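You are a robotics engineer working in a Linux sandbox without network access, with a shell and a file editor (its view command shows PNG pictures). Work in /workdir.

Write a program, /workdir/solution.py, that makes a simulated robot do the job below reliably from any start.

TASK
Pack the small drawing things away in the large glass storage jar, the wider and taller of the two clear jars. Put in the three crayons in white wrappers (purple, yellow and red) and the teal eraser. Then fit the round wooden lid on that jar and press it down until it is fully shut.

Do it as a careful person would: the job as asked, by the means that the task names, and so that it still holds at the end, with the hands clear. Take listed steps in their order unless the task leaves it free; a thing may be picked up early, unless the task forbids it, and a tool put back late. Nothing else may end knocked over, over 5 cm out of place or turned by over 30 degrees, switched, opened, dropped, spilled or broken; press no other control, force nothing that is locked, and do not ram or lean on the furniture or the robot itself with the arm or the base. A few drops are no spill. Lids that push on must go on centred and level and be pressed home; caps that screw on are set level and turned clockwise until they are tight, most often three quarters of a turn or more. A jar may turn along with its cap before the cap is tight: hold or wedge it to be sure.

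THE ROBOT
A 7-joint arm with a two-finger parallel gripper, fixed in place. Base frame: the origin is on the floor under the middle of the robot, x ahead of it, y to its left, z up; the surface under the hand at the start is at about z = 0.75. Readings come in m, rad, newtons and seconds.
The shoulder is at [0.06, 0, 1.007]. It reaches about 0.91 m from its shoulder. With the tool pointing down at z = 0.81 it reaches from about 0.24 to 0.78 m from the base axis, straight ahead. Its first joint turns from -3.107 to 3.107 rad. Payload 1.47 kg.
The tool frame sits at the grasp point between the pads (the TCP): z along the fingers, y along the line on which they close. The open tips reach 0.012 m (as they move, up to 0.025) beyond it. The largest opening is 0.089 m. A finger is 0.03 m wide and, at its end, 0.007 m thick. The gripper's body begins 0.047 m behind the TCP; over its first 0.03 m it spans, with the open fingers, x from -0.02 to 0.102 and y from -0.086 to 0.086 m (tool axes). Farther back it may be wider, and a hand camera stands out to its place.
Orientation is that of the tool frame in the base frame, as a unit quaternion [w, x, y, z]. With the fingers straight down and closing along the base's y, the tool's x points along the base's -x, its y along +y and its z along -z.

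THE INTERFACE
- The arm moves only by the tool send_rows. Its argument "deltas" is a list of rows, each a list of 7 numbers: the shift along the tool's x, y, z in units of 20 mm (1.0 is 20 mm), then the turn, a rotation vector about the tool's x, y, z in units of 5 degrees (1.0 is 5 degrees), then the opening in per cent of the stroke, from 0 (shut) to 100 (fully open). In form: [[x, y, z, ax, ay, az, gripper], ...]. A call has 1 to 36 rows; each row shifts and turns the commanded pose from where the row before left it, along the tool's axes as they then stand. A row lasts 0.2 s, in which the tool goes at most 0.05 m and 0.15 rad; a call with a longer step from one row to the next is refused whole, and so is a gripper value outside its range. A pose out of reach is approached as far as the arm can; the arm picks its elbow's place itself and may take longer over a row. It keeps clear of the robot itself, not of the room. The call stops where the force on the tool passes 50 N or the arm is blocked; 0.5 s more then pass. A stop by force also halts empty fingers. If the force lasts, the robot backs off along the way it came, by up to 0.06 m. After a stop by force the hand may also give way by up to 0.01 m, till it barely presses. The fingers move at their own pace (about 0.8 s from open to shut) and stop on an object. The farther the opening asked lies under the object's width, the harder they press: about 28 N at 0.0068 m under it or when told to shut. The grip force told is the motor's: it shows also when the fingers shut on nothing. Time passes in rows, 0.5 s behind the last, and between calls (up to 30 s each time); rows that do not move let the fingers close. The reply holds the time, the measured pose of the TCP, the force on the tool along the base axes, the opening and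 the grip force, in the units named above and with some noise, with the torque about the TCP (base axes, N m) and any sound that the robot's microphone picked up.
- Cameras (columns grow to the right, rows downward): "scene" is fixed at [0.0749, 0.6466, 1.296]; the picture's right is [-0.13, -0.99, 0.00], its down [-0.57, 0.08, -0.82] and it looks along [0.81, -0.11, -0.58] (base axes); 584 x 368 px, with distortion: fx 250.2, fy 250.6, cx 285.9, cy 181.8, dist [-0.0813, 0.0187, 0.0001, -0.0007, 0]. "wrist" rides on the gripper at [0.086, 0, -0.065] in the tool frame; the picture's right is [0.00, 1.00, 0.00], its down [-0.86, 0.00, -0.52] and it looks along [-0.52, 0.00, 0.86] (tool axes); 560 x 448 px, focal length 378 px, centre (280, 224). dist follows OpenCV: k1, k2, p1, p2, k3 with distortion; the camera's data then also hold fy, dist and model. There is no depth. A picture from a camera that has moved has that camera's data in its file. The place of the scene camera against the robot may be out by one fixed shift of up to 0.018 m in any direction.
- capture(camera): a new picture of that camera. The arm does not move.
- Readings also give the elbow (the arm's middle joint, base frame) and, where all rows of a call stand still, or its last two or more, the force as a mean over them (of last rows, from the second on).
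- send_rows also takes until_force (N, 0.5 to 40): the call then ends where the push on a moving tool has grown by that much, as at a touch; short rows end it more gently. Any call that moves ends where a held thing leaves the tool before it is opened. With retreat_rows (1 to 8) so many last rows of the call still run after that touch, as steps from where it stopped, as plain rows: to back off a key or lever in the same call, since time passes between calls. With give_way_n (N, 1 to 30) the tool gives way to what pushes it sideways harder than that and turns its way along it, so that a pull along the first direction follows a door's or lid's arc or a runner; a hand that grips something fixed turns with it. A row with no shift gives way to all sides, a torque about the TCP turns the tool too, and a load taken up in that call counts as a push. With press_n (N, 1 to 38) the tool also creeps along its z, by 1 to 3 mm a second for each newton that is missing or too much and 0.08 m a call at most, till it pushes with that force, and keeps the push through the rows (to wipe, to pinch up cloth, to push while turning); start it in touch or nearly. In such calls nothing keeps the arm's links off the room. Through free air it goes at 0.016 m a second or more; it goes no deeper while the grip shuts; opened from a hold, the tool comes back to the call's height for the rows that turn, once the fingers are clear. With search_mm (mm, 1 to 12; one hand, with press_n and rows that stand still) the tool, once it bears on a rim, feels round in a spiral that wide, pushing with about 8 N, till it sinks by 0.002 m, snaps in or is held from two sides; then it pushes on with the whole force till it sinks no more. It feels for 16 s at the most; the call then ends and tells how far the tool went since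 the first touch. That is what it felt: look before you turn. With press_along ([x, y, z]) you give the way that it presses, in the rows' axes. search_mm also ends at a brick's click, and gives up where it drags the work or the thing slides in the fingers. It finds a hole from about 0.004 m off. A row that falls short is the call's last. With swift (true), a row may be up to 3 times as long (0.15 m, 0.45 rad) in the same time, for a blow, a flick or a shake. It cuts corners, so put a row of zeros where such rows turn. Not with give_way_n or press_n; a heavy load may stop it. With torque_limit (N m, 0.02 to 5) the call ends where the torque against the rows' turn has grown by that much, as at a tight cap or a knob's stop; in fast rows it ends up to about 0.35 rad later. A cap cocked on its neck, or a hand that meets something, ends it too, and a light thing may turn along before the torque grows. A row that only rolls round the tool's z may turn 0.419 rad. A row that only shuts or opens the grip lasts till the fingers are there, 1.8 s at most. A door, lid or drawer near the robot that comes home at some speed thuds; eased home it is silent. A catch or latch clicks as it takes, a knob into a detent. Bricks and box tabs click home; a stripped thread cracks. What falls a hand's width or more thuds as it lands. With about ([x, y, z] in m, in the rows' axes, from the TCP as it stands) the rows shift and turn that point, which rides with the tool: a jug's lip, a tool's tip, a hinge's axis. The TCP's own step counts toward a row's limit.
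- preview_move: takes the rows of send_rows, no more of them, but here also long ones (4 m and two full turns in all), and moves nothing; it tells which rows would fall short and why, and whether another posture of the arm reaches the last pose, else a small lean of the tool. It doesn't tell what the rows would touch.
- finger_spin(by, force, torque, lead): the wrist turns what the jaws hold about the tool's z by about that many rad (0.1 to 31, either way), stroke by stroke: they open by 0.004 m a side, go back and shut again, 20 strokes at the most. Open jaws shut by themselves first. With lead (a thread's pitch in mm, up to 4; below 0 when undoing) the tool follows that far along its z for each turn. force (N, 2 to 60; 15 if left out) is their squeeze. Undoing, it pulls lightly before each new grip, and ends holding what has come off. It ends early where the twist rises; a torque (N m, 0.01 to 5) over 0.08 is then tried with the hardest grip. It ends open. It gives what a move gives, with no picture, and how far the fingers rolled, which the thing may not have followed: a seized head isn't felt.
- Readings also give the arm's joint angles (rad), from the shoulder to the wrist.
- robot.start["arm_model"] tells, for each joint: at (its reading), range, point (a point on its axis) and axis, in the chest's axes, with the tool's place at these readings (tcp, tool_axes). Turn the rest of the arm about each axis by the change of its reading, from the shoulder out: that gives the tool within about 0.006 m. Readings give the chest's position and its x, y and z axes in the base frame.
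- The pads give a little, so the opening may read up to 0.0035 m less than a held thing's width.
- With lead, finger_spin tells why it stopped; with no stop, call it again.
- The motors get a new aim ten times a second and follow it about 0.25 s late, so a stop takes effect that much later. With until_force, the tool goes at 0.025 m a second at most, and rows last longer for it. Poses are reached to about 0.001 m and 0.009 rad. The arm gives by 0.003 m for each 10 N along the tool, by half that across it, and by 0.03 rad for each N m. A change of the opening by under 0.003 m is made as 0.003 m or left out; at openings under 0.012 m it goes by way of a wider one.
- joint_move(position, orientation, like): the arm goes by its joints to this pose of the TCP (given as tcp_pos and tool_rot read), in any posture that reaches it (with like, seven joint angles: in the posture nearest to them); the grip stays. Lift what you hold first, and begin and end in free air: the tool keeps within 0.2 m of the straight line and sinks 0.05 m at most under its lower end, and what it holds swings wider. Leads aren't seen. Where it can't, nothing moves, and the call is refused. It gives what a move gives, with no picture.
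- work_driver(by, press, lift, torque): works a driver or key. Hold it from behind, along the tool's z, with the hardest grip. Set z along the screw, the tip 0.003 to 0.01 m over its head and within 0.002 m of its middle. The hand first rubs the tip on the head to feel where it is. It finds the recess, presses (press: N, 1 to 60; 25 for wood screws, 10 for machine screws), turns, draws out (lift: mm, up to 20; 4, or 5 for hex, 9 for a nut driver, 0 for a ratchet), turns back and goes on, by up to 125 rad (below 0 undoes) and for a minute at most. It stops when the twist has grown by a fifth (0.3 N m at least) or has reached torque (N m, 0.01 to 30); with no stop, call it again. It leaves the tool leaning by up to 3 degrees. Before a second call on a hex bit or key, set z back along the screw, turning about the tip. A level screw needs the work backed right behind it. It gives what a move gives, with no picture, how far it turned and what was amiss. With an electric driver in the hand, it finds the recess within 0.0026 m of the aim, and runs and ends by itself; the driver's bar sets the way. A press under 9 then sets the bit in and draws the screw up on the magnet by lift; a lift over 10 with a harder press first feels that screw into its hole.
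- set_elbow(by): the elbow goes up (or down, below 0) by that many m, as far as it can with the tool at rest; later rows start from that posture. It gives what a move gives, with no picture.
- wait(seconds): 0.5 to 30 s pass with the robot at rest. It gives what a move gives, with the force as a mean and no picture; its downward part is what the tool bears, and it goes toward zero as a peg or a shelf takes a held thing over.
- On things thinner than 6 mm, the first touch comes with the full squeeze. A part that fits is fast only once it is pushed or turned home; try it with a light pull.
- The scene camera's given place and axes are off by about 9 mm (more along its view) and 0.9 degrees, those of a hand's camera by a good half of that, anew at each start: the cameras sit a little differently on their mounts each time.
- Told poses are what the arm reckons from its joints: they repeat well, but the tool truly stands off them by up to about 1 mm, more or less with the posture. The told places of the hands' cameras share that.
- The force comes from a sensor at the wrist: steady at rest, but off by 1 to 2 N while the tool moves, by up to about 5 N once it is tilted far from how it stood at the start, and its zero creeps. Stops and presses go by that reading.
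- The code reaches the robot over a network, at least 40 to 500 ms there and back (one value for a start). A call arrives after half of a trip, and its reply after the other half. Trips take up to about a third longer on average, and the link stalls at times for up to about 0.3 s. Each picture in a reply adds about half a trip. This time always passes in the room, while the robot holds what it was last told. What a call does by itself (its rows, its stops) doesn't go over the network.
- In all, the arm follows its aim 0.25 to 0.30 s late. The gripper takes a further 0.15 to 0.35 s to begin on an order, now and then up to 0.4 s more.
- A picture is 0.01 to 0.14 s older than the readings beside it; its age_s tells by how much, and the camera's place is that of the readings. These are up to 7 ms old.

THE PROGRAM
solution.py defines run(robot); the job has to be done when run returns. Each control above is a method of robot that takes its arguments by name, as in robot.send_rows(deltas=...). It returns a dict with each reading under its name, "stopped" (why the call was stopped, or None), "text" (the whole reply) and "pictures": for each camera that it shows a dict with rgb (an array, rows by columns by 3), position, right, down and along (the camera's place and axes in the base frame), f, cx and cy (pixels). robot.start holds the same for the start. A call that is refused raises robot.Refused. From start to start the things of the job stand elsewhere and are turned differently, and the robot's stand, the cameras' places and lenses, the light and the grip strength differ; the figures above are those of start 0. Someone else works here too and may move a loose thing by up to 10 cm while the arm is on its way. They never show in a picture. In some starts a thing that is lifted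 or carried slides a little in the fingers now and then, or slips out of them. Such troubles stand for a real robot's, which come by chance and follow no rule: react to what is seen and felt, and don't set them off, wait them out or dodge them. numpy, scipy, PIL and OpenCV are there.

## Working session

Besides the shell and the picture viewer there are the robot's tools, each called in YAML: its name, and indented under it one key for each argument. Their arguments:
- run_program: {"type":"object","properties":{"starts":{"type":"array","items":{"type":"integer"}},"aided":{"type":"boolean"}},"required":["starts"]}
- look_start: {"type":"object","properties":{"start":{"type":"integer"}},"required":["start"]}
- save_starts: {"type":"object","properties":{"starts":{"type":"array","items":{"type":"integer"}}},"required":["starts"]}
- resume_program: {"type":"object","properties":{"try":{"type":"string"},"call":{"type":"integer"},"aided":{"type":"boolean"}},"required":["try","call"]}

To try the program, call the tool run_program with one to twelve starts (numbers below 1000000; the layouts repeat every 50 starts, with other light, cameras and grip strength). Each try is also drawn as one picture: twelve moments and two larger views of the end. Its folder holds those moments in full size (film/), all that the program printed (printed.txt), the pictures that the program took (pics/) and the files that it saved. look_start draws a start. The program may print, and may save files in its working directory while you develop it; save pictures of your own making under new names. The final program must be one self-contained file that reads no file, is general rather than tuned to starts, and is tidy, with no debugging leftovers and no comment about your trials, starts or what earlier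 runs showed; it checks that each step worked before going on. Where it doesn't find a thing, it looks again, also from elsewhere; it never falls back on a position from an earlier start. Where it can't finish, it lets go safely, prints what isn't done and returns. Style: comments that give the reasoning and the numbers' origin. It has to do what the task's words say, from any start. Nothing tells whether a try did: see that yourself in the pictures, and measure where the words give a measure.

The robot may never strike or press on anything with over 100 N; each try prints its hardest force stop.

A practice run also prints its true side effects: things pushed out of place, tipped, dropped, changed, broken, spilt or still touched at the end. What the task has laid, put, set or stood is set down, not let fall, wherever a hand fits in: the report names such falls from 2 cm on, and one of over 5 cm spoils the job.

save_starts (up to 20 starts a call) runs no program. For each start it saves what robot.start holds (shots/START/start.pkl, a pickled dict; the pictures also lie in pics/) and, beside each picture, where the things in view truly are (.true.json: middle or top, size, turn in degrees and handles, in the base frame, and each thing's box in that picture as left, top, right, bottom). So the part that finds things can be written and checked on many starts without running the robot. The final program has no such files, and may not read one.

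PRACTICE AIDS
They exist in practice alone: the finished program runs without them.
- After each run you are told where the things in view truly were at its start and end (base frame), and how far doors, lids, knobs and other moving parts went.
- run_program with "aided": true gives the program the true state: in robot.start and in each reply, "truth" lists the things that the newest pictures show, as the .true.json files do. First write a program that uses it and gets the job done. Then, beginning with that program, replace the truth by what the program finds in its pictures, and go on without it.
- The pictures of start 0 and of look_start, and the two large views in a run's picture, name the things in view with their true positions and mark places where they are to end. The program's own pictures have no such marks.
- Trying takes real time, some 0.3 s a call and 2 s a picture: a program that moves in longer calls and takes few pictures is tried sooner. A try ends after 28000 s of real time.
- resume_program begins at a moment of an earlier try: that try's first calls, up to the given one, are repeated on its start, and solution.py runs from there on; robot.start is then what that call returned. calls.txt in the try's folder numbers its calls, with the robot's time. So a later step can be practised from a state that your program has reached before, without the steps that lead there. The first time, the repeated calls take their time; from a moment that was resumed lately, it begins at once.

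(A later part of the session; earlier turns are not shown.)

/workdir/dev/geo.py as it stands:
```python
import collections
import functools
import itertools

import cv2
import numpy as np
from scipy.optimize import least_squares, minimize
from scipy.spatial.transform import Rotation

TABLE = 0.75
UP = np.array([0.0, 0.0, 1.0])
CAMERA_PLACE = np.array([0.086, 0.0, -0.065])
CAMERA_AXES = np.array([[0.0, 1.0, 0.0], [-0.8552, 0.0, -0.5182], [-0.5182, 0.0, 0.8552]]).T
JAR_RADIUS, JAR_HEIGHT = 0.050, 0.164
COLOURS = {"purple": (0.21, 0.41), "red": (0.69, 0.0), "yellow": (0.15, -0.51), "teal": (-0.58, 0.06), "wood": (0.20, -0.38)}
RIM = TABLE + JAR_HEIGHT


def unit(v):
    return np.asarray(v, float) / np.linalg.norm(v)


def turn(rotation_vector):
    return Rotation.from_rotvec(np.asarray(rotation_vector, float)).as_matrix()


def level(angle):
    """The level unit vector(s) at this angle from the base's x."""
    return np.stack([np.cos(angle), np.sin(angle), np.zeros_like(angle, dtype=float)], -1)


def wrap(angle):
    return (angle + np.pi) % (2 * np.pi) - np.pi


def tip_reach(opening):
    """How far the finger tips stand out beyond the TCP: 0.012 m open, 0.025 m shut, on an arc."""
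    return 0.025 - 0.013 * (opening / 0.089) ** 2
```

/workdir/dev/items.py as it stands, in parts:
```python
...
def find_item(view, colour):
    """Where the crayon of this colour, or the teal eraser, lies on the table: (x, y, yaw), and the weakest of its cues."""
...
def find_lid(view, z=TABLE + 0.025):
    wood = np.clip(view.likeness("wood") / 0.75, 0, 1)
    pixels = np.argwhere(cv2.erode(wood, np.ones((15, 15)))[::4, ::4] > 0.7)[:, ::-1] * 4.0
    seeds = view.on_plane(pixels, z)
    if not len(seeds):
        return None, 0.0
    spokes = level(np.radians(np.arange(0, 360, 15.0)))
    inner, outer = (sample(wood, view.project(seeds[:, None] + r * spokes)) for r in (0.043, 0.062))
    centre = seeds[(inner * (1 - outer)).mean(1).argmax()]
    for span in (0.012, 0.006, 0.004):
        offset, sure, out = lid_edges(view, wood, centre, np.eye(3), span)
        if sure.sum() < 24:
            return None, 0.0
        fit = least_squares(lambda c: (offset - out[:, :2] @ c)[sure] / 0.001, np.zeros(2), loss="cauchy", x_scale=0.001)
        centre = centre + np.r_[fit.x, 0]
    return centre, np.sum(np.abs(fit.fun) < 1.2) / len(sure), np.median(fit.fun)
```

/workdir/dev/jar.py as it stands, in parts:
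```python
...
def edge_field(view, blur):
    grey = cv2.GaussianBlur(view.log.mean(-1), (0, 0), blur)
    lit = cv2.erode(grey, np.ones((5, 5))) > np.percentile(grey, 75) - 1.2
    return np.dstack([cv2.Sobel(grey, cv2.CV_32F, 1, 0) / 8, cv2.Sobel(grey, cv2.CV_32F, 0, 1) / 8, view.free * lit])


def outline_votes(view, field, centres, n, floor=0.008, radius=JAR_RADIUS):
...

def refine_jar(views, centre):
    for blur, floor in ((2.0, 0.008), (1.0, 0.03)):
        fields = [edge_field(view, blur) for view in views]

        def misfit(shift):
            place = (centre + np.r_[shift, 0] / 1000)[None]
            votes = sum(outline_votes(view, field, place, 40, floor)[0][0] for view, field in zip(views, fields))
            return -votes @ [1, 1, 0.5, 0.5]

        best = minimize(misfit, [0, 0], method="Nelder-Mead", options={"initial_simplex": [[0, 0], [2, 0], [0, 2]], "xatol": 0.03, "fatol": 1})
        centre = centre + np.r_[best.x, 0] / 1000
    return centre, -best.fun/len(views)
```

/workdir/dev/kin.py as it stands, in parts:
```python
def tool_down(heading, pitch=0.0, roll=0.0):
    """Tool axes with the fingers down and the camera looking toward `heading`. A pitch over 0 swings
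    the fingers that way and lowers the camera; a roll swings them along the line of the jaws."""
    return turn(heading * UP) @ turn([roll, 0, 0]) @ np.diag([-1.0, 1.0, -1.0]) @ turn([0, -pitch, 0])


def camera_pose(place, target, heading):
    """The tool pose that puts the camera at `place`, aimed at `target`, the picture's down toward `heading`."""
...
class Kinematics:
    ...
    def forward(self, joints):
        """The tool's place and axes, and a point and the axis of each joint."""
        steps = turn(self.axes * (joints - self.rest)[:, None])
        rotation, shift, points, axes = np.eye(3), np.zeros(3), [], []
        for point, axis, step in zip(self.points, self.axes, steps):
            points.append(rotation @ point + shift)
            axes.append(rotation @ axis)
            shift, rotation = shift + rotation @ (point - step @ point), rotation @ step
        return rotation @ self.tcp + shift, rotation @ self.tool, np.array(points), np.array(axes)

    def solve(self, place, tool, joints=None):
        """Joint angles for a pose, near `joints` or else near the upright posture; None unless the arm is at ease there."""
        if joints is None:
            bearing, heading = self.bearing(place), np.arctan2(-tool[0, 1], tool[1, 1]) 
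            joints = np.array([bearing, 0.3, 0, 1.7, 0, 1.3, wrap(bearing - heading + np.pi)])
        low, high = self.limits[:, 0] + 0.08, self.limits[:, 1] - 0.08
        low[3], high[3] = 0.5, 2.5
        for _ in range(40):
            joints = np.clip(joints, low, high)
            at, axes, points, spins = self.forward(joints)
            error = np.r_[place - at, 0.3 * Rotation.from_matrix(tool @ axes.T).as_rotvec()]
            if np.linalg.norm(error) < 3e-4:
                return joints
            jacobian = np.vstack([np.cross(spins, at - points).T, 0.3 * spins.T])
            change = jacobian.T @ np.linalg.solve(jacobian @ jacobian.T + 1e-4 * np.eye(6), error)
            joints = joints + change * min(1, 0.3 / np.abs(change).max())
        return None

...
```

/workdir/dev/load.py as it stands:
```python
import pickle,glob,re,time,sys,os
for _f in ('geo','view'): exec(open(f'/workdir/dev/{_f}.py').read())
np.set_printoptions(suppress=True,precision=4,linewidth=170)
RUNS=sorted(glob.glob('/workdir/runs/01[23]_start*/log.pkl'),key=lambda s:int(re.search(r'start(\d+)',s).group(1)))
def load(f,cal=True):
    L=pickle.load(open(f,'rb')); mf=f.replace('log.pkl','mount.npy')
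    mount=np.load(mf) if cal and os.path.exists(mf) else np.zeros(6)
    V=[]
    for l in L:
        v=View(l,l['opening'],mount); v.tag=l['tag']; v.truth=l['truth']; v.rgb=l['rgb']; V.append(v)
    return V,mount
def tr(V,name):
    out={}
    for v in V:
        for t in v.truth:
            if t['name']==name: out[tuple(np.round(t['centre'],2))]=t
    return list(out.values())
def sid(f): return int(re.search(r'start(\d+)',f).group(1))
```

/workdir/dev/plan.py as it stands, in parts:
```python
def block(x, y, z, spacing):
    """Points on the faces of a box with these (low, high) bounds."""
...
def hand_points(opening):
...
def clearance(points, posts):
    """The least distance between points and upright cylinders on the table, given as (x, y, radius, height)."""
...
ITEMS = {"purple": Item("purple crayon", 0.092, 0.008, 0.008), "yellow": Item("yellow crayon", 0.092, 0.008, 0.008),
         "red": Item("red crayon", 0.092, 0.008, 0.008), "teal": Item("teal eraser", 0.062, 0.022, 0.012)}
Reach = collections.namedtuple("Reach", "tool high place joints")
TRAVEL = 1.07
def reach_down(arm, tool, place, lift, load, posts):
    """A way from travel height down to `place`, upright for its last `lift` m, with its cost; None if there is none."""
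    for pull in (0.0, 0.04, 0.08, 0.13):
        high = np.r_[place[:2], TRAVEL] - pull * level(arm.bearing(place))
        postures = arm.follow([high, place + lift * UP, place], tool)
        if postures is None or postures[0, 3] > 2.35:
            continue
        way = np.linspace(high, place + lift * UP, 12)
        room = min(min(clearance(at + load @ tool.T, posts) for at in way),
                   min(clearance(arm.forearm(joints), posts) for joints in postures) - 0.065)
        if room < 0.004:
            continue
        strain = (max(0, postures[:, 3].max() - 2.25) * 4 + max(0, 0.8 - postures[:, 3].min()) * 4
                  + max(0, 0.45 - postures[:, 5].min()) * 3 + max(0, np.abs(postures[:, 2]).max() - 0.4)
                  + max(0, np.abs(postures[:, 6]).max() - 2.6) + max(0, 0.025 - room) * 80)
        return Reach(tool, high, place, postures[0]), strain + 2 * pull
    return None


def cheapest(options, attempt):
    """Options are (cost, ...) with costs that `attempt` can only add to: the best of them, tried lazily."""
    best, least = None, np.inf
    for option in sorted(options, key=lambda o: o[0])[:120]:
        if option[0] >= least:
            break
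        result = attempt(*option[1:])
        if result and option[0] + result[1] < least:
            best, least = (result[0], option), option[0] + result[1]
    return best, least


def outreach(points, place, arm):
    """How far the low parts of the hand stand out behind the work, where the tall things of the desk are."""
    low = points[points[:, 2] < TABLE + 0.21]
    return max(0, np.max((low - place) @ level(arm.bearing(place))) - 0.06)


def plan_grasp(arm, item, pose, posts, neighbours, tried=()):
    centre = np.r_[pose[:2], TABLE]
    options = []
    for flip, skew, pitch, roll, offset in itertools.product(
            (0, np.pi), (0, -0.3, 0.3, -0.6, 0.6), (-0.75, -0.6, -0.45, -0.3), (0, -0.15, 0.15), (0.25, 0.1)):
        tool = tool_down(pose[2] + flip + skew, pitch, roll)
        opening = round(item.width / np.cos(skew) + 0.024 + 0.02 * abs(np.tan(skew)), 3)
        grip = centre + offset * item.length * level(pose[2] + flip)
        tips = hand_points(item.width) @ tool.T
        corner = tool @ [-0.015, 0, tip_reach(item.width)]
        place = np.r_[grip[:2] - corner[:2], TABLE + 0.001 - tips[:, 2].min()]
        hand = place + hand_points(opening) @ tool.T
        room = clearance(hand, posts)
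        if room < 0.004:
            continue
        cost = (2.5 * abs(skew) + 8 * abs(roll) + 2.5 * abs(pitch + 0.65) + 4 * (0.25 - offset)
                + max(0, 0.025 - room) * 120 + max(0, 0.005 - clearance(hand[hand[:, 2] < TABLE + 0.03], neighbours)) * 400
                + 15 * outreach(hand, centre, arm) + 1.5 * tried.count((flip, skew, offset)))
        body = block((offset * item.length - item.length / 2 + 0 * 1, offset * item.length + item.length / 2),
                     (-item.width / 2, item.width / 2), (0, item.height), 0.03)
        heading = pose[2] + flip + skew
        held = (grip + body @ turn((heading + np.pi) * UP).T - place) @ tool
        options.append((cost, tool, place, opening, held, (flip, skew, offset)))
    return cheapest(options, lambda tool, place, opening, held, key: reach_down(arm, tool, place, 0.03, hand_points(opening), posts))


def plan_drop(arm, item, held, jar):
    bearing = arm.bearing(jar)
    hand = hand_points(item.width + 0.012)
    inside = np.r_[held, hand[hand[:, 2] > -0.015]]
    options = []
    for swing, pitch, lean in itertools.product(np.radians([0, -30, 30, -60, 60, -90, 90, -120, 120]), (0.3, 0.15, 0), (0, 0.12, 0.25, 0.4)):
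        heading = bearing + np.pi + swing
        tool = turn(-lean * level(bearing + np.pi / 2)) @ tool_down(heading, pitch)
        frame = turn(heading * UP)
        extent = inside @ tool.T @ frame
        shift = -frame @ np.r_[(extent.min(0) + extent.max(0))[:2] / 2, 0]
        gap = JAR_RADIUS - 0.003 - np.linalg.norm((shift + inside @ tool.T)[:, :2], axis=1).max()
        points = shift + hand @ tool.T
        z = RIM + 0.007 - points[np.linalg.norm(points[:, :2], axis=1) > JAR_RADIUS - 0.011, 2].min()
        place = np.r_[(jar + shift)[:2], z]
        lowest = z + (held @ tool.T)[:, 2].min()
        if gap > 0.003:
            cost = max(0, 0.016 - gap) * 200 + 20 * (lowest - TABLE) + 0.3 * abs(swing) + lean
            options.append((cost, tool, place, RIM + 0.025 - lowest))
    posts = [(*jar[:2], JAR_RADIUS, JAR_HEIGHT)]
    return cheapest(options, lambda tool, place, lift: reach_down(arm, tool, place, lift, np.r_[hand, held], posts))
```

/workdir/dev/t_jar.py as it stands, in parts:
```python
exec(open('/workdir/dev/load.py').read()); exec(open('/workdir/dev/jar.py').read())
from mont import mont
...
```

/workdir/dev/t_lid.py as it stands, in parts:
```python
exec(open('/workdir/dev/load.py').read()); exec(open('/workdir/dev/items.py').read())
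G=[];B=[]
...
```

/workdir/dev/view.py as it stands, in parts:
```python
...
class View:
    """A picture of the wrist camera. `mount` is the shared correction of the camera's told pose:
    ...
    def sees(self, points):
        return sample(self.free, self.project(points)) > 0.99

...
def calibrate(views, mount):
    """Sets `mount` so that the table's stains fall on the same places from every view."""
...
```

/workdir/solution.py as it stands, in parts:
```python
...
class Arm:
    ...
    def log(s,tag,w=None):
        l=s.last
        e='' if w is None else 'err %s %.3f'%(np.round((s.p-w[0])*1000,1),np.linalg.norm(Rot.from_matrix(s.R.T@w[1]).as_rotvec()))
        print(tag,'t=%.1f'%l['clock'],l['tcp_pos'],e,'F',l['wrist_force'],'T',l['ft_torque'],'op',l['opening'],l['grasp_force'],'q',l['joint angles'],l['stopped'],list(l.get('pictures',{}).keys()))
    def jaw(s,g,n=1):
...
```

```bash
cd /workdir && python3 - <<'EOF'
s=open('dev/kin.py').read()
s=s.replace("low[3], high[3] = 0.5, 2.5","low[3], high[3] = 0.62, 2.8")
open('dev/kin.py','w').write(s)
s=open('dev/plan.py').read()
s=s.replace("postures[0, 3] > 2.35","postures[0, 3] < 0.8")
s=s.replace("max(0, postures[:, 3].max() - 2.25) * 4 + max(0, 0.8 - postures[:, 3].min()) * 4","max(0, postures[:, 3].max() - 2.55) * 4 + max(0, 0.85 - postures[:, 3].min()) * 4")
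s=s.replace("(0.3, 0.15, 0), (0, 0.12","(0.45, 0.3, 0.15, 0), (0, 0.12")
s=s.replace("2.5 * abs(pitch + 0.65)","5 * abs(pitch + 0.68)")
s=s.replace("(-0.75, -0.6, -0.45, -0.3)","(-0.72, -0.6, -0.45, -0.3)")
s=s.replace("max(0, 0.45 - postures[:, 5].min()) * 3","max(0, 0.35 - postures[:, 5].min()) * 3")
open('dev/plan.py','w').write(s)
EOF
python3 dev/t_plan.py 0 40 | cut -c1-200 | awk 'NR%2==1 || /NONE|p17|p26/'
```

```text
0 0.74 0.2 p41 sk0.0 r0/2.5 p-12 z0.900 | 0.2 p41 sk0.0 r0/2.5 p-12 z0.900 | 2.0 p41 sk0.6 r0/2.5 p-12 z0.900 | 0.9 p41 sk0.0 r0/3.0 p7 z0.893 3.0s
1 0.53 0.7 p41 sk0.0 r0/1.6 p-9 z0.888 | 1.2 p26 sk0.0 r0/2.7 p-26 z0.925 | 0.9 p41 sk-0.3 r0/1.6 p-9 z0.888 | 0.2 p41 sk0.0 r0/2.2 p0 z0.891 0.4s
2 0.59 1.5 p41 sk0.3 r0/1.6 p-9 z0.888 | 0.2 p41 sk0.0 r0/1.6 p-9 z0.888 | 0.2 p41 sk0.0 r0/1.6 p-9 z0.888 | 0.2 p41 sk0.0 r0/2.2 p0 z0.891 0.4s
3 0.45 0.9 p41 sk-0.3 r0/1.6 p-9 z0.888 | 1.2 p26 sk0.0 r0/2.7 p-26 z0.925 | 1.5 p41 sk-0.3 r0/1.6 p-9 z0.888 | 1.8 p34 sk0.0 r0/2.4 p0 z0.891 0.6s
4 0.57 0.2 p41 sk0.0 r0/1.6 p-9 z0.888 | 5.8 p17 sk0.6 r-9/3.6 p-26 z0.925 | 2.2 p34 sk0.0 r0/1.8 p-17 z0.907 | 0.2 p41 sk0.0 r0/2.2 p0 z0.891 2.9s
6 0.69 1.7 p41 sk0.6 r0/2.2 p-14 z0.902 | 0.9 p41 sk-0.3 r0/2.2 p-14 z0.902 | 1.5 p41 sk0.3 r0/2.2 p-14 z0.902 | 0.2 p41 sk0.0 r0/2.3 p0 z0.891 1.5s
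7 0.54 0.5 p41 sk0.0 r0/1.6 p-9 z0.888 | 2.2 p17 sk0.0 r0/3.4 p-26 z0.925 | 0.2 p41 sk0.0 r0/1.6 p-9 z0.888 | 0.6 p41 sk0.0 r0/2.2 p0 z0.891 0.5s
8 0.68 0.2 p41 sk0.0 r0/2.0 p-9 z0.888 | 0.2 p41 sk0.0 r0/2.0 p-9 z0.888 | 0.3 p41 sk0.0 r0/2.0 p-9 z0.888 | 0.2 p41 sk0.0 r0/2.3 p0 z0.891 1.0s
10 0.73 0.2 p41 sk0.0 r0/2.7 p-12 z0.900 | 3.5 p34 sk0.6 r-9/2.7 p-17 z0.907 | 0.2 p41 sk0.0 r0/2.7 p-12 z0.900 | 0.3 p41 sk0.0 r0/3.0 p7 z0.893 3.8s
12 0.60 1.6 p26 sk0.0 r0/3.0 p-26 z0.925 | 0.2 p41 sk0.0 r0/1.6 p-9 z0.888 | 1.7 p41 sk0.6 r0/1.6 p-9 z0.888 | 2.9 p41 sk-0.6 r0/2.2 p0 z0.891 0.8s
14 0.71 0.2 p41 sk0.0 r0/2.2 p-9 z0.888 | 0.2 p41 sk0.0 r0/2.2 p-9 z0.888 | 0.2 p41 sk0.0 r0/2.2 p-9 z0.888 | 0.2 p41 sk0.0 r0/2.3 p0 z0.891 1.4s
16 0.67 2.4 p41 sk0.3 r0/1.9 p-9 z0.888 | 0.2 p41 sk0.0 r0/1.9 p-9 z0.888 | 0.3 p41 sk0.0 r0/1.9 p-9 z0.888 | 0.2 p41 sk0.0 r0/2.2 p0 z0.891 0.6s
18 0.53 0.4 p34 sk0.0 r0/1.8 p-17 z0.907 | 3.0 p41 sk0.6 r0/1.6 p-9 z0.888 | 0.9 p41 sk0.0 r0/1.6 p-9 z0.888 | 3.6 p17 sk0.3 r0/2.7 p0 z0.891 1.4s
20 0.68 0.2 p41 sk0.0 r0/2.1 p-9 z0.888 | 0.4 p41 sk0.0 r0/2.1 p-9 z0.888 | 0.2 p41 sk0.0 r0/2.1 p-9 z0.888 | 0.5 p41 sk0.0 r0/2.3 p0 z0.891 1.1s
22 0.74 0.3 p41 sk0.0 r0/2.6 p-12 z0.900 | 2.5 p34 sk-0.3 r0/2.6 p-17 z0.907 | 0.2 p41 sk0.0 r0/2.6 p-12 z0.900 | 0.5 p41 sk0.0 r0/3.0 p7 z0.893 2.9s
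24 0.69 0.2 p41 sk0.0 r0/2.2 p-9 z0.888 | 0.6 p41 sk0.0 r0/2.2 p-9 z0.888 | 0.2 p41 sk0.0 r0/2.2 p-9 z0.888 | 0.2 p41 sk0.0 r0/2.3 p0 z0.891 1.3s
26 0.59 0.2 p41 sk0.0 r0/1.6 p-9 z0.888 | 0.2 p41 sk0.0 r0/1.6 p-9 z0.888 | 0.2 p41 sk0.0 r0/1.6 p-9 z0.888 | 0.2 p41 sk0.0 r0/2.2 p0 z0.891 0.3s
28 0.56 5.0 p41 sk0.6 r0/1.6 p-9 z0.888 | 0.4 p41 sk0.0 r0/1.6 p-9 z0.888 | 0.2 p41 sk0.0 r0/1.6 p-9 z0.888 | 0.9 p41 sk0.0 r0/2.2 p0 z0.891 0.8s
30 0.63 0.2 p41 sk0.0 r0/1.8 p-11 z0.896 | 0.2 p41 sk0.0 r0/1.8 p-11 z0.896 | 0.3 p41 sk0.0 r0/1.8 p-11 z0.896 | 0.2 p41 sk0.0 r0/2.2 p0 z0.891 0.4s
32 0.46 1.9 p41 sk-0.3 r0/1.6 p-9 z0.888 | 2.6 p41 sk-0.6 r0/1.6 p-9 z0.888 | 0.2 p41 sk0.0 r0/1.6 p-9 z0.888 | 0.9 p41 sk-0.3 r0/2.2 p0 z0.891 1.6s
34 0.57 0.2 p41 sk0.0 r0/1.6 p-9 z0.888 | 0.2 p41 sk0.0 r0/1.6 p-9 z0.888 | 0.2 p41 sk0.0 r0/1.6 p-9 z0.888 | 0.4 p34 sk0.0 r0/2.4 p0 z0.891 0.3s
35 0.76 0.2 p41 sk0.0 r0/2.6 p-12 z0.900 | 0.3 p41 sk0.0 r0/2.6 p-12 z0.900 | 1.4 p26 sk0.0 r0/3.4 p-26 z0.925 | 0.2 p41 sk0.0 r0/3.3 p7 z0.893 3.5s
36 0.66 0.2 p41 sk0.0 r0/1.7 p-9 z0.888 | 0.9 p41 sk0.0 r0/1.7 p-9 z0.888 | 1.7 p26 sk0.0 r0/3.1 p-26 z0.925 | 0.5 p41 sk0.0 r0/2.2 p0 z0.891 0.8s
38 0.63 1.4 p41 sk-0.3 r0/1.6 p-9 z0.888 | 1.2 p41 sk-0.3 r0/1.6 p-9 z0.888 | 0.2 p41 sk0.0 r0/1.6 p-9 z0.888 | 0.4 p34 sk0.0 r0/2.4 p0 z0.891 0.5s
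```

```bash
cd /workdir && python3 - <<'EOF'
s=open('dev/plan.py').read()
a=s.index("def plan_grasp"); b=s.index("def plan_drop")
s=s[:a]+'''def grasp_at(item, pose, style):
    flip, skew, pitch, roll, offset = style
    heading = pose[2] + flip + skew
    tool = tool_down(heading, pitch, roll)
    opening = round(item.width / np.cos(skew) + 0.024 + 0.02 * abs(np.tan(skew)), 3)
    grip = np.r_[pose[:2], TABLE] + offset * item.length * level(pose[2] + flip)
    corner = tool @ [-0.015, 0, tip_reach(item.width)]
    place = np.r_[grip[:2] - corner[:2], TABLE + 0.001 - (hand_points(item.width) @ tool[2]).min()]
    body = block(((offset - 0.5) * item.length, (offset + 0.5) * item.length), (-item.width / 2, item.width / 2), (0, item.height), 0.03)
    held = (grip + body @ turn((heading + np.pi) * UP).T - place) @ tool
    return Grasp(tool, place, opening, held)


def plan_grasp(arm, item, pose, posts, neighbours, tried=()):
    options = []
    for style in itertools.product((0, np.pi), (0, -0.3, 0.3, -0.6, 0.6), (-0.72, -0.6, -0.45, -0.3), (0, -0.15, 0.15), (0.25, 0.1)):
        flip, skew, pitch, roll, offset = style
        grasp = grasp_at(item, pose, style)
        hand = grasp.place + hand_points(grasp.opening) @ grasp.tool.T
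        room = clearance(hand, posts)
        if room < 0.004:
            continue
        cost = (2.5 * abs(skew) + 8 * abs(roll) + 5 * abs(pitch + 0.68) + 4 * (0.25 - offset)
                + 120 * max(0, 0.025 - room)
                + 400 * max(0, 0.005 - clearance(hand[hand[:, 2] < TABLE + 0.03], neighbours))
                + 400 * max(0, 0.003 - clearance(grasp.place + grasp.held @ grasp.tool.T, posts))
                + 15 * outreach(hand, grasp.place, arm)
                + sum(0.7 + 0.7 * (old == style) for old in tried if old[0] == flip))
        options.append((cost, style, grasp))
    return cheapest(options, lambda _, grasp: reach_down(arm, grasp.tool, grasp.place, 0.03, hand_points(grasp.opening), posts))


'''+s[b:]
s=s.replace('''Reach = collections.namedtuple("Reach", "tool high place joints")''','''Reach = collections.namedtuple("Reach", "tool high near place joints")
Grasp = collections.namedtuple("Grasp", "tool place opening held")''')
s=s.replace("Reach(tool, high, place, postures[0])","Reach(tool, high, place + lift * UP, place, postures[0])")
s=s.replace('''            best, least = (result[0], option), option[0] + result[1]
    return best, least''','''            best, least = (result[0], option[1]), option[0] + result[1]
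    if best is None:
        raise Trouble("the hand finds no way there")
    return best''')
s=s.replace("high = np.r_[place[:2], TRAVEL] - pull","high = np.r_[place[:2], max(TRAVEL, place[2] + lift)] - pull")
s+='''

LID_AHEAD = 0.036
LID_GRIP = TABLE + 0.026


def plan_lid_grasp(arm, lid, posts, tried):
    hand = hand_points(0.089)
    options = []
    for heading in np.radians(np.arange(0, 360, 8.0)):
        tool, place = tool_down(heading), np.r_[lid[:2], LID_GRIP] - 0.052 * level(heading)
        swept = np.r_[hand, hand - [0.022, 0, 0]]
        points = place + swept @ tool.T
        room = clearance(points, posts)
        if room > 0.004:
            cost = (120 * max(0, 0.03 - room) + 10 * outreach(points, lid, arm) + 0.2 * abs(wrap(heading - arm.bearing(lid) - np.pi))
                    + sum(3 for old in tried if abs(wrap(old - heading)) < 0.07))
            options.append((cost, heading, tool, place))
    return cheapest(options, lambda _, tool, place: reach_down(arm, tool, place, 0.04, swept, posts))


def plan_lid_fit(arm, jar, offset, heading_now):
    hand = hand_points(0.089)
    options = []
    for heading in heading_now + np.radians(np.arange(0, 360, 15.0)):
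        tool = tool_down(heading)
        place = np.r_[jar[:2], RIM + 0.015] - tool @ offset
        options.append((0.3 * abs(wrap(heading - heading_now)), heading, tool, place))
    return cheapest(options, lambda _, tool, place: reach_down(arm, tool, place, 0.035, hand, []))


def plan_press(arm, jar):
    bearing, tip = arm.bearing(jar), tip_reach(0)
    options = []
    for lean in (0, 0.08, 0.16, 0.3):
        tool = tool_down(bearing + np.pi / 2, 0, lean)
        tool = tool_down(bearing + np.pi, -lean)
        touch = tool @ [-0.015 if lean else 0, 0, tip]
        options.append((4 * lean, lean, tool, np.r_[jar[:2], RIM + 0.015] - touch))
    return cheapest(options, lambda _, tool, place: reach_down(arm, tool, place, 0.025, hand_points(0), []))
'''
s=s.replace("        tool = tool_down(bearing + np.pi / 2, 0, lean)\n","")
open('dev/plan.py','w').write(s)
s=open('dev/geo.py').read()
s=s.replace("def unit(v):",'''class Trouble(Exception):
    """A step went wrong in a way that a fresh attempt may mend."""


def unit(v):''')
open('dev/geo.py','w').write(s)

s=open('dev/jar.py').read()
a=s.index("def refine_jar")
s=s[:a]+'''def outline_fit(views, fields, centres, n, floor=0.008):
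    votes, seen = np.sum([outline_votes(view, field, centres, n, floor) for view, field in zip(views, fields)], 0)
    return votes @ [1, 1, 0.7, 0.5], seen @ [1, 1, 0.7, 0.5]


def search_jar(views, around, within):
    """The likeliest place of the jar within a distance of a point, the share of its outline that fits there, and how much of it shows."""
    ticks = np.arange(-within, within + 1e-6, 0.004)
    centres = around + np.stack([*np.meshgrid(ticks, ticks), np.zeros((len(ticks),) * 2)], -1).reshape(-1, 3)
    centres = centres[(np.linalg.norm(centres - around, axis=1) <= within) & (np.linalg.norm(centres[:, :2], axis=1) < 0.88)]
    fields = [edge_field(view, 1.8) for view in views]
    votes, seen = np.concatenate([outline_fit(views, fields, part, 12) for part in np.array_split(centres, 1 + len(centres) // 4000)], 1)
    centre = refine_jar(views, centres[np.argmax(votes / np.sqrt(seen + 2))])
    votes, seen = outline_fit(views, fields, centre[None], 40)
    return centre, votes[0] / max(seen[0], 1e-6), seen[0]


def refine_jar(views, centre):
    for blur, floor in ((2.0, 0.008), (1.0, 0.03)):
        fields = [edge_field(view, blur) for view in views]
        best = minimize(lambda shift: -outline_fit(views, fields, centre[None] + np.r_[shift, 0] / 1000, 40, floor)[0][0], [0, 0],
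                        method="Nelder-Mead", options={"initial_simplex": [[0, 0], [2, 0], [0, 2]], "xatol": 0.03, "fatol": 1})
        centre = centre + np.r_[best.x, 0] / 1000
    return centre
'''
open('dev/jar.py','w').write(s)
s=open('dev/items.py').read()
s=s.replace("return centre, np.sum(np.abs(fit.fun) < 1.2) / len(sure), np.median(fit.fun)","return centre, np.sum(np.abs(fit.fun) < 1.2) / len(sure)")
open('dev/items.py','w').write(s)
EOF
cat > dev/arm.py <<'EOF'
class Arm(Kinematics):
    def __init__(self, robot):
        super().__init__(robot.start)
        self.robot, self.now = robot, robot.start
        self.jaws = 100.0
        self.mount = np.zeros(6)

    @property
    def place(self):
        return np.array(self.now["tcp_pos"], float)

    @property
    def tool(self):
        return Rotation.from_quat(np.roll(self.now["tool_rot"], -1)).as_matrix()

    @property
    def opening(self):
        return self.now["opening"]

    def send(self, rows, **options):
        """Sends rows of (shift, turn) in m and rad; gives the reason if the call was stopped."""
        units = [0.02] * 3 + [np.radians(5)] * 3
        for first in range(0, len(rows), 36):
            deltas = [(row / units).tolist() + [self.jaws] for row in np.array(rows[first:first + 36], float)]
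            self.now = self.robot.send_rows(deltas=deltas, **options)
            if self.now["stopped"]:
                break
        return self.now["stopped"]

    def glide(self, places, tool, step=0.03, **options):
        at, axes, rows = self.place, self.tool, []
        for place in places:
            spin = Rotation.from_matrix(axes.T @ tool).as_rotvec()
            n = 1 + int(max(np.linalg.norm(place - at) / step, np.linalg.norm(spin) / 0.1))
            rows += [np.r_[(axes @ turn(spin * i / n)).T @ (place - at), spin] / n for i in range(n)]
            at, axes = place, tool
        return self.send(rows, **options)

    def go(self, places, tool, step=0.03, within=0.002):
        """Through free air, to the last of `places`."""
        for _ in range(3):
            stopped = self.glide(places, tool, step)
            if np.linalg.norm(self.place - places[-1]) < within and Rotation.from_matrix(self.tool.T @ tool).magnitude() < 0.015:
                return
            if stopped:
                break
            places = places[-1:]
        raise Trouble(f"the arm did not get there ({stopped})")

    def swing(self, place, tool, joints):
        self.rise()
        orientation = np.roll(Rotation.from_matrix(tool).as_quat(), 1)
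        try:
            self.now = self.robot.joint_move(position=place.tolist(), orientation=orientation.tolist(), like=joints.tolist())
        except self.robot.Refused as refusal:
            raise Trouble(f"the arm cannot swing there ({refusal})") from refusal
        if np.linalg.norm(self.place - place) > 0.01:
            raise Trouble(f"the swing fell short ({self.now['stopped']})")

    def rise(self):
        for _ in range(3):
            if self.place[2] > TRAVEL - 0.02:
                return
            joints = np.array(self.now["joint angles"])
            for pull in (0.0, 0.04, 0.08, 0.13):
                high = np.r_[self.place[:2], TRAVEL] - pull * level(self.bearing(self.place))
                if self.solve(high, self.tool, joints) is not None:
                    break
            self.glide([self.place + 0.03 * UP, high], self.tool)

    def grip(self, opening, rows=3):
        self.jaws = float(np.clip(100 * opening / 0.089, 0, 100))
        self.send(np.zeros((rows, 6)))

    def look(self):
        self.send(np.zeros((1, 6)))
        return View(self.robot.capture(camera="wrist")["pictures"]["wrist"], self.opening, self.mount)
EOF
cat > dev/job.py <<'EOF'
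SURVEY = [(73, 63, 0.62, 0.3), (42, 42, 0.56, 0.0), (9, 21, 0.62, -0.3)]
WIDER = [(25, 5, 0.50, 0.0), (30, 35, 0.70, 0.0), (60, 55, 0.70, 0.0), (68, 85, 0.50, 0.0)]


class Job:
    def __init__(self, robot):
        self.arm = Arm(robot)
        self.jar = None
        self.lid = None
        self.lying = {}
        self.packed = set()
        self.rule = [View(robot.start["pictures"]["wrist"], robot.start["opening"], self.arm.mount)]

    # ---- looking

    def look_from(self, place, target, heading):
        place, tool = camera_pose(place, target, heading)
        joints = self.arm.solve(place, tool)
        if joints is None or place[2] < TRAVEL - 0.06:
            return None
        self.arm.swing(place, tool, joints)
        return self.arm.look()

    def overviews(self, stations):
        if self.arm.jaws < 100:
            self.arm.grip(0.089)
        for bearing, aim, radius, twist in stations:
            aim = np.radians(aim)
            view = self.look_from(radius * level(np.radians(bearing)) + 1.24 * UP, 0.64 * level(aim) + TABLE * UP, aim + np.pi + twist)
            if view:
                yield view

    def note(self, views):
        """Enters what lies on the table in these views."""
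        for colour in ITEMS:
            found = [find_item(view, colour) for view in views]
            note("item", colour, [round(float(f[1]), 2) for f in found])
            pose, sure = max(found, key=lambda f: f[1])
            if sure > 0.6 and np.linalg.norm(pose[:2] - self.jar[:2]) > JAR_RADIUS:
                self.lying[colour] = pose
        centre, sure = max(map(find_lid, views), key=lambda f: f[1])
        if sure > 0.45:
            self.lid = centre

    def find_jar(self, views=()):
        for stations in (SURVEY, WIDER + SURVEY):
            views = list(views) or list(self.overviews(stations))
            centre, fit, seen = search_jar(views, np.array([0.42, 0.42, TABLE]), 0.55)
            note("jar wide", centre, fit, seen)
            bearing, close = self.arm.bearing(centre), []
            for side in (-1.7, 1.7):
                heading = bearing + np.pi + side
                for back in (0.0, 0.05, 0.1, 0.15, 0.2):
                    view = self.look_from(centre - 0.16 * level(heading) - back * level(bearing) + 0.39 * UP, centre + 0.07 * UP, heading)
                    if view:
                        close.append(view)
                        break
            if len(self.rule) < 6:
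                self.rule += close
                note("cal", calibrate(self.rule, self.arm.mount), self.arm.mount)
            centre, fit, seen = search_jar(close or views, centre, 0.12)
            note("jar close", centre, fit, seen)
            if fit > 0.45 and seen > 2:
                self.jar = centre
                return
            views = ()
        raise Trouble("the large jar is not to be seen")

    def jar_in_place(self, view):
        """True if the view shows the jar where it is thought to be, False if it tells otherwise, None if it cannot tell."""
        centre, fit, seen = search_jar([view], self.jar, 0.005)
        note("jar check", centre - self.jar, fit, seen)
        if fit > 0.4 and seen > 1 and np.linalg.norm(centre - self.jar) < 0.008:
            return True
        if fit < 0.25 and seen > 1.5:
            return False
        centre, fit, seen = search_jar([view], self.jar, 0.12)
        note("jar near", centre - self.jar, fit, seen)
        return False if fit > 0.65 and seen > 2 else None

    def survey(self):
        views = list(self.overviews(SURVEY))
        self.rule += views
        note("cal", calibrate(self.rule, self.arm.mount), self.arm.mount)
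        self.find_jar(views)
        self.note(views)

    def seek(self, found):
        for view in self.overviews(SURVEY + WIDER):
            self.note([view])
            if found():
                return True
        return False

    def posts(self, with_lid=True):
        posts = [(*self.jar[:2], JAR_RADIUS, JAR_HEIGHT)]
        return posts + [(*self.lid[:2], 0.05, 0.025)] * (with_lid and self.lid is not None)

    # ---- the small things

    def holding(self, item):
        return 0.4 * item.height < self.arm.opening < item.width + 0.004 and self.arm.now["grasp_force"] > 5

    def sight_item(self, colour):
        """Looks at the item again; tells whether it and the jar are still about where they were."""
        view, before = self.arm.look(), self.lying[colour]
        pose, sure = find_item(view, colour)
        note("sight", colour, pose, sure)
        if sure > 0.55:
            self.lying[colour] = pose
        elif view.sees(np.r_[before[:2], TABLE] + np.linspace(-0.046, 0.046, 7)[:, None] * level(before[2])).all():
            del self.lying[colour]
            raise Trouble("it is no longer where it lay")
        if self.jar_in_place(view) is False:
            self.arm.rise()
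            self.find_jar()
            return False
        pose = self.lying[colour]
        return np.linalg.norm(pose[:2] - before[:2]) < 0.01 and abs(wrap(pose[2] - before[2])) < 0.15

    def pick(self, colour, tried):
        arm, item = self.arm, ITEMS[colour]
        for _ in range(4):
            neighbours = [(*(pose[:2] + x * level(pose[2])[:2]), ITEMS[other].width / 2, ITEMS[other].height)
                          for other, pose in self.lying.items() if other != colour
                          for x in np.linspace(-0.5, 0.5, 16) * (ITEMS[other].length - ITEMS[other].width)]
            way, style = plan_grasp(arm, item, self.lying[colour], self.posts(), neighbours, tried)
            note("grasp", colour, np.array(style), way.joints)
            arm.jaws = 100.0
            arm.rise()
            arm.send(np.zeros((1, 6)))
            arm.swing(way.high, way.tool, way.joints)
            if not self.sight_item(colour):
                continue
            grasp = grasp_at(item, self.lying[colour], style)
            near = grasp.place + 0.03 * UP
            arm.grip(grasp.opening, 1)
            arm.go([near + (way.high - near) * 0.35], grasp.tool)
            if self.sight_item(colour):
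                break
        else:
            raise Trouble("it does not stay in one place")
        tried.append(style)
        grasp = grasp_at(item, self.lying[colour], style)
        near = grasp.place + 0.03 * UP
        arm.go([near], grasp.tool, within=0.001)
        if arm.glide([grasp.place], grasp.tool, 0.005, until_force=5):
            arm.glide([arm.place + 0.001 * UP], grasp.tool)
        note("down", arm.place - grasp.place, arm.now["wrist_force"])
        arm.grip(max(0, item.width - 0.009))
        note("grip", arm.opening, arm.now["grasp_force"], arm.now["wrist_force"])
        del self.lying[colour]
        if not self.holding(item):
            arm.grip(grasp.opening)
            raise Trouble("the fingers missed it")
        arm.glide([near, way.high], grasp.tool, 0.025)
        if not self.holding(item):
            raise Trouble("it slipped out as it was lifted")
        return grasp

    def put_in(self, colour, grasp):
        arm, item = self.arm, ITEMS[colour]
        for _ in range(4):
            way, _ = plan_drop(arm, item, grasp.held, self.jar)
            arm.swing(way.high, way.tool, way.joints)
            arm.go([way.near], way.tool)
            if not self.holding(item):
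                raise Trouble("it slipped out on the way")
            if self.jar_in_place(arm.look()):
                stopped = arm.glide([way.place], way.tool, 0.005, until_force=3)
                note("lower", arm.place - way.place, stopped)
                if not self.holding(item):
                    raise Trouble("it slipped out over the jar")
                if arm.place[2] - way.place[2] < 0.04 and self.jar_in_place(arm.look()) is not False:
                    arm.grip(item.width + 0.012)
                    arm.go([way.near, way.high], way.tool, within=0.005)
                    return
                arm.go([way.near, way.high], way.tool, within=0.005)
            self.find_jar()
        raise Trouble("it does not go into the jar")

    def pack(self, colour):
        tried = []
        for _ in range(6):
            try:
                if colour not in self.lying and not self.seek(lambda: colour in self.lying):
                    return False
                self.put_in(colour, self.pick(colour, tried))
                self.packed.add(colour)
                return True
            except Trouble as trouble:
                print(f"{ITEMS[colour].name}: {trouble}")
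                self.arm.rise()
        return False

    # ---- the lid

    def sight_lid(self):
        view, before = self.arm.look(), self.lid
        centre, sure = find_lid(view)
        note("lid", centre, sure)
        if sure < 0.4:
            self.lid = None
            raise Trouble("it is no longer where it lay")
        self.lid = centre
        if self.jar_in_place(view) is False:
            self.find_jar()
            return False
        return np.linalg.norm(centre - before) < 0.012

    def pick_lid(self, tried):
        arm = self.arm
        way, heading = plan_lid_grasp(arm, self.lid, self.posts(False), tried)
        arm.grip(0.089, 1)
        arm.swing(way.high, way.tool, way.joints)
        ahead = level(heading)
        if not self.sight_lid():
            return False
        arm.go([way.near + (way.high - way.near) * 0.3], way.tool)
        if not self.sight_lid():
            return False
        tried.append(heading)
        centre = np.r_[self.lid[:2], LID_GRIP]
        arm.go([centre - 0.052 * ahead + 0.025 * UP], way.tool, within=0.001)
        if arm.glide([centre - 0.052 * ahead], way.tool, 0.005, until_force=4):
            raise Trouble("the fingers came down on something")
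        arm.glide([centre - 0.032 * ahead], way.tool, 0.002)
        arm.grip(0.0859)
        note("lid grip", np.degrees(heading), arm.opening, arm.now["grasp_force"])
        if arm.now["grasp_force"] > 8:
            arm.grip(0.080)
            note("lid grip", arm.opening, arm.now["grasp_force"])
            if arm.opening > 0.087:
                arm.glide([arm.place + 0.04 * UP, way.high], way.tool, 0.015)
                note("lid lifted", arm.opening, arm.now["grasp_force"], arm.now["wrist_force"])
                if arm.opening > 0.087:
                    return heading
        arm.grip(0.089)
        arm.glide([arm.place - 0.01 * ahead, arm.place - 0.01 * ahead + 0.04 * UP], way.tool)
        return False

    def fit_lid(self, heading):
        arm = self.arm
        offset = np.array([-LID_AHEAD, 0, LID_GRIP - TABLE - 0.025])
        arm.look()
        way, heading = plan_lid_fit(arm, self.jar, offset, heading)
        arm.swing(way.high, way.tool, way.joints)
        self.jar_in_place(arm.look())
        arm.go([way.near - 0.06 * level(heading)], way.tool, 0.015, within=0.01)
        self.jar_in_place(arm.look())
        arm.go([way.near], way.tool, 0.015, within=0.0005)
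        self.jar_in_place(arm.look())
        stopped = arm.glide([way.place - 0.004 * UP], way.tool, 0.002, until_force=3)
        note("lid down", arm.place - way.place, stopped, arm.now["wrist_force"], arm.opening)
        arm.look()
        arm.grip(0.089)
        arm.glide([arm.place - 0.008 * level(heading), arm.place - 0.008 * level(heading) + 0.04 * UP], way.tool, 0.008)
        arm.look()

    def press_lid(self):
        arm = self.arm
        way, _ = plan_press(arm, self.jar)
        arm.swing(way.high, way.tool, way.joints)
        arm.look()
        arm.grip(0)
        arm.go([way.near], way.tool, within=0.001)
        arm.glide([way.place - 0.004 * UP], way.tool, 0.002, until_force=3)
        note("touch", arm.place - way.place, arm.now["wrist_force"])
        for force in (6, 12, 18, 24, 30, 38):
            arm.send(np.zeros((4, 6)), press_n=force, press_along=(-way.tool[2]).tolist())
            note("press", force, arm.place - way.place, arm.now["wrist_force"], arm.now["text"].split("\n")[-1][:60])
            if "snap" in arm.now["text"]:
                break
        arm.go([way.near, way.high], way.tool, within=0.005)
        arm.look()

    def shut(self):
        tried = []
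        for _ in range(10):
            try:
                if self.lid is None and not self.seek(lambda: self.lid is not None):
                    return False
                heading = self.pick_lid(tried)
                if heading is not False:
                    self.fit_lid(heading)
                    self.press_lid()
                    return True
            except Trouble as trouble:
                print(f"lid: {trouble}")
            self.arm.rise()
        return False


def run(robot):
    job = Job(robot)
    job.survey()
    for colour in ITEMS:
        print(ITEMS[colour].name, job.pack(colour))
    print("lid", job.shut())
EOF
cat > dev/devwrap.py <<'EOF'


# ---------------------------------------------------------------- development logger
import pickle, traceback
_LOG, _NOTES = [], []
np.set_printoptions(suppress=True, precision=4, linewidth=200)


def note(*a):
    _NOTES.append("[%d] " % len(_LOG) + " ".join("%.3f" % x if isinstance(x, float) and abs(x) > 0.1 else "%.4f" % x if isinstance(x, float) else str(x) for x in a))


class _Spy:
    def __init__(self, robot):
        self._r, self.start, self.Refused = robot, robot.start, robot.Refused
        _LOG.append(("start", {}, robot.start))

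    def __getattr__(self, name):
        def call(**kw):
            r = getattr(self._r, name)(**kw)
            _LOG.append((name, kw, r))
            if r.get("stopped"):
                note("   stopped:", r["stopped"][:90])
            if "heard" in r["text"]:
                note("   ", r["text"][r["text"].index("heard"):][:60])
            return r
        return call


_run, _print = run, print


def print(*a):
    note("PRINT", *a)
    _print(*a)


def run(robot):
    try:
        _run(_Spy(robot))
    except Exception:
        note(traceback.format_exc())
        raise
    finally:
        pickle.dump(_LOG, open("log.pkl", "wb"))
        open("notes.txt", "w").write("\n".join(_NOTES) + "\n")
EOF
cat > dev/build.sh <<'EOF'
#!/bin/sh
cd /workdir/dev
python3 - "$@" <<'PY'
import sys
parts=[open(f+'.py').read().strip('\n') for f in ('geo','view','jar','items','kin','plan','arm','job')]
s='\n\n\n'.join(parts)+'\n'
for f in sys.argv[1:]: s+='\n\n'+open(f+'.py').read()
s+=open('devwrap.py').read()
open('../solution.py','w').write(s); compile(s,'s','exec')
PY
EOF
chmod +x dev/build.sh && dev/build.sh
```

```text
(no output)
```

run_program:
  starts: [0]
  aided: true

```text
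start 0: the program crashed; ended at 0 s after 0 calls; force stops 0; side effects: none; picture: runs/014_start0/film.png
truly, at the start (base frame, m): crayon middle [0.363, 0.521, 0.754], turned -15.0 degrees; glass storage jar middle [0.695, 0.258, 0.832], turned 48.0 degrees; crayon middle [0.281, 0.588, 0.754], turned 14.0 degrees; crayon middle [0.363, 0.315, 0.754], turned 62.0 degrees; eraser middle [0.473, 0.397, 0.756], turned 29.0 degrees
truly, at the end (base frame, m): crayon middle [0.363, 0.521, 0.754], turned -15.0 degrees; glass storage jar middle [0.695, 0.258, 0.832], turned 48.0 degrees; crayon middle [0.281, 0.588, 0.754], turned 14.0 degrees; crayon middle [0.363, 0.315, 0.754], turned 62.0 degrees; eraser middle [0.473, 0.397, 0.756], turned 29.0 degrees
Traceback (most recent call last):
  File "solution.py", line 1014, in run
    _run(_Spy(robot))
    ~~~~^^^^^^^^^^^^^
  File "solution.py", line 970, in run
    job = Job(robot)
  File "solution.py", line 682, in __init__
    self.arm = Arm(robot)
               ~~~^^^^^^^
  File "solution.py", line 599, in __init__
    super().__init__(robot.start)
    ~~~~~~~~~~~~~~~~^^^^^^^^^^^^^
  File "solution.py", line 369, in __init__
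    self.tcp, self.tool = chest + np.array(model["tcp"]) @ frame, (np.array(model["tool_axes"]) @ frame).T
              ^^^^^^^^^
AttributeError: property 'tool' of 'Arm' object has no setter
```

```bash
cd /workdir && sed -i 's/self.tcp, self.tool = chest/self.rest_place, self.rest_tool = chest/; s/rotation @ self.tcp + shift, rotation @ self.tool,/rotation @ self.rest_place + shift, rotation @ self.rest_tool,/' dev/kin.py && dev/build.sh && wc -l dev/{geo,view,jar,items,kin,plan,arm,job}.py
```

```text
   42 dev/geo.py
  134 dev/view.py
   61 dev/jar.py
  102 dev/items.py
   70 dev/kin.py
  175 dev/plan.py
   77 dev/arm.py
  299 dev/job.py
  960 total
```

run_program:
  starts: [0]
  aided: true

```text
start 0: the program ran to its end; ended at 254 s after 163 calls; force stops 0; side effects: none; picture: runs/015_start0/film.png
truly, at the start (base frame, m): crayon middle [0.363, 0.521, 0.754], turned -15.0 degrees; glass storage jar middle [0.695, 0.258, 0.832], turned 48.0 degrees; crayon middle [0.281, 0.588, 0.754], turned 14.0 degrees; crayon middle [0.363, 0.315, 0.754], turned 62.0 degrees; eraser middle [0.473, 0.397, 0.756], turned 29.0 degrees
truly, at the end (base frame, m): crayon middle [0.701, 0.258, 0.762], turned 89.0 degrees; glass storage jar middle [0.696, 0.258, 0.832], turned 47.0 degrees; crayon middle [0.694, 0.268, 0.767], turned -174.0 degrees; crayon middle [0.694, 0.26, 0.768], turned -173.0 degrees; eraser middle [0.686, 0.249, 0.772], turned 17.0 degrees; lid middle [0.696, 0.258, 0.917], turned 132.0 degrees; blue paintbrush middle [0.801, 0.295, 0.852], turned -5.0 degrees; green paintbrush middle [0.83, 0.253, 0.851], turned -126.0 degrees; yellow paintbrush middle [0.851, 0.299, 0.852], turned 115.0 degrees; brush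 pot middle [0.827, 0.283, 0.805], turned 135.0 degrees; glass jar middle [0.767, 0.407, 0.802], turned 135.0 degrees; wooden paint box lid middle [0.697, 0.506, 0.837], turned to 112.0 degrees (shut 0.0, open 112.0); masking tape middle [0.948, 0.17, 0.762], turned 135.0 degrees; water mist bottle trigger middle [1.048, 0.07, 0.93], turned to -0.0 degrees (shut 0.0, open 20.0)
truly, parts that move: wooden paint box lid turns from 0 (shut) to 112 (open) degrees: 112 at the start, 112 to 112 on the way, 112 at the end; brass hook turns from 0 (shut) to 80 (open) degrees: 80 at the start, 80 to 80 on the way, 80 at the end; water mist bottle trigger turns from 0 (shut) to 20 (open) degrees: -0 at the start, -0 to -0 on the way, -0 at the end; bamboo slats turns from 100 (shut) to 0 (open) degrees: 100.2 at the start, 100.2 to 100.2 on the way, 100.2 at the end; bamboo slats turns from 58 (shut) to 0 (open) degrees: 57.9 at the start, 57.9 to 57.9 on the way, 57.9 at the end; bamboo slats turns from 48 (shut) to 0 (open) degrees: 47.8 at the start, 47.8 to 47.8 on the way, 47.8 at the end; bamboo slats turns from 30 (shut) to 0 (open) degrees: -0 at the start, -0 to -0 on the way, -0 at the end; bamboo slats turns from 62 (shut) to 0 (open) degrees: 62.3 at the start, 62.3 to 62.3 on the way, 62.3 at the end
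purple crayon True
yellow crayon True
red crayon True
teal eraser True
lid True
```

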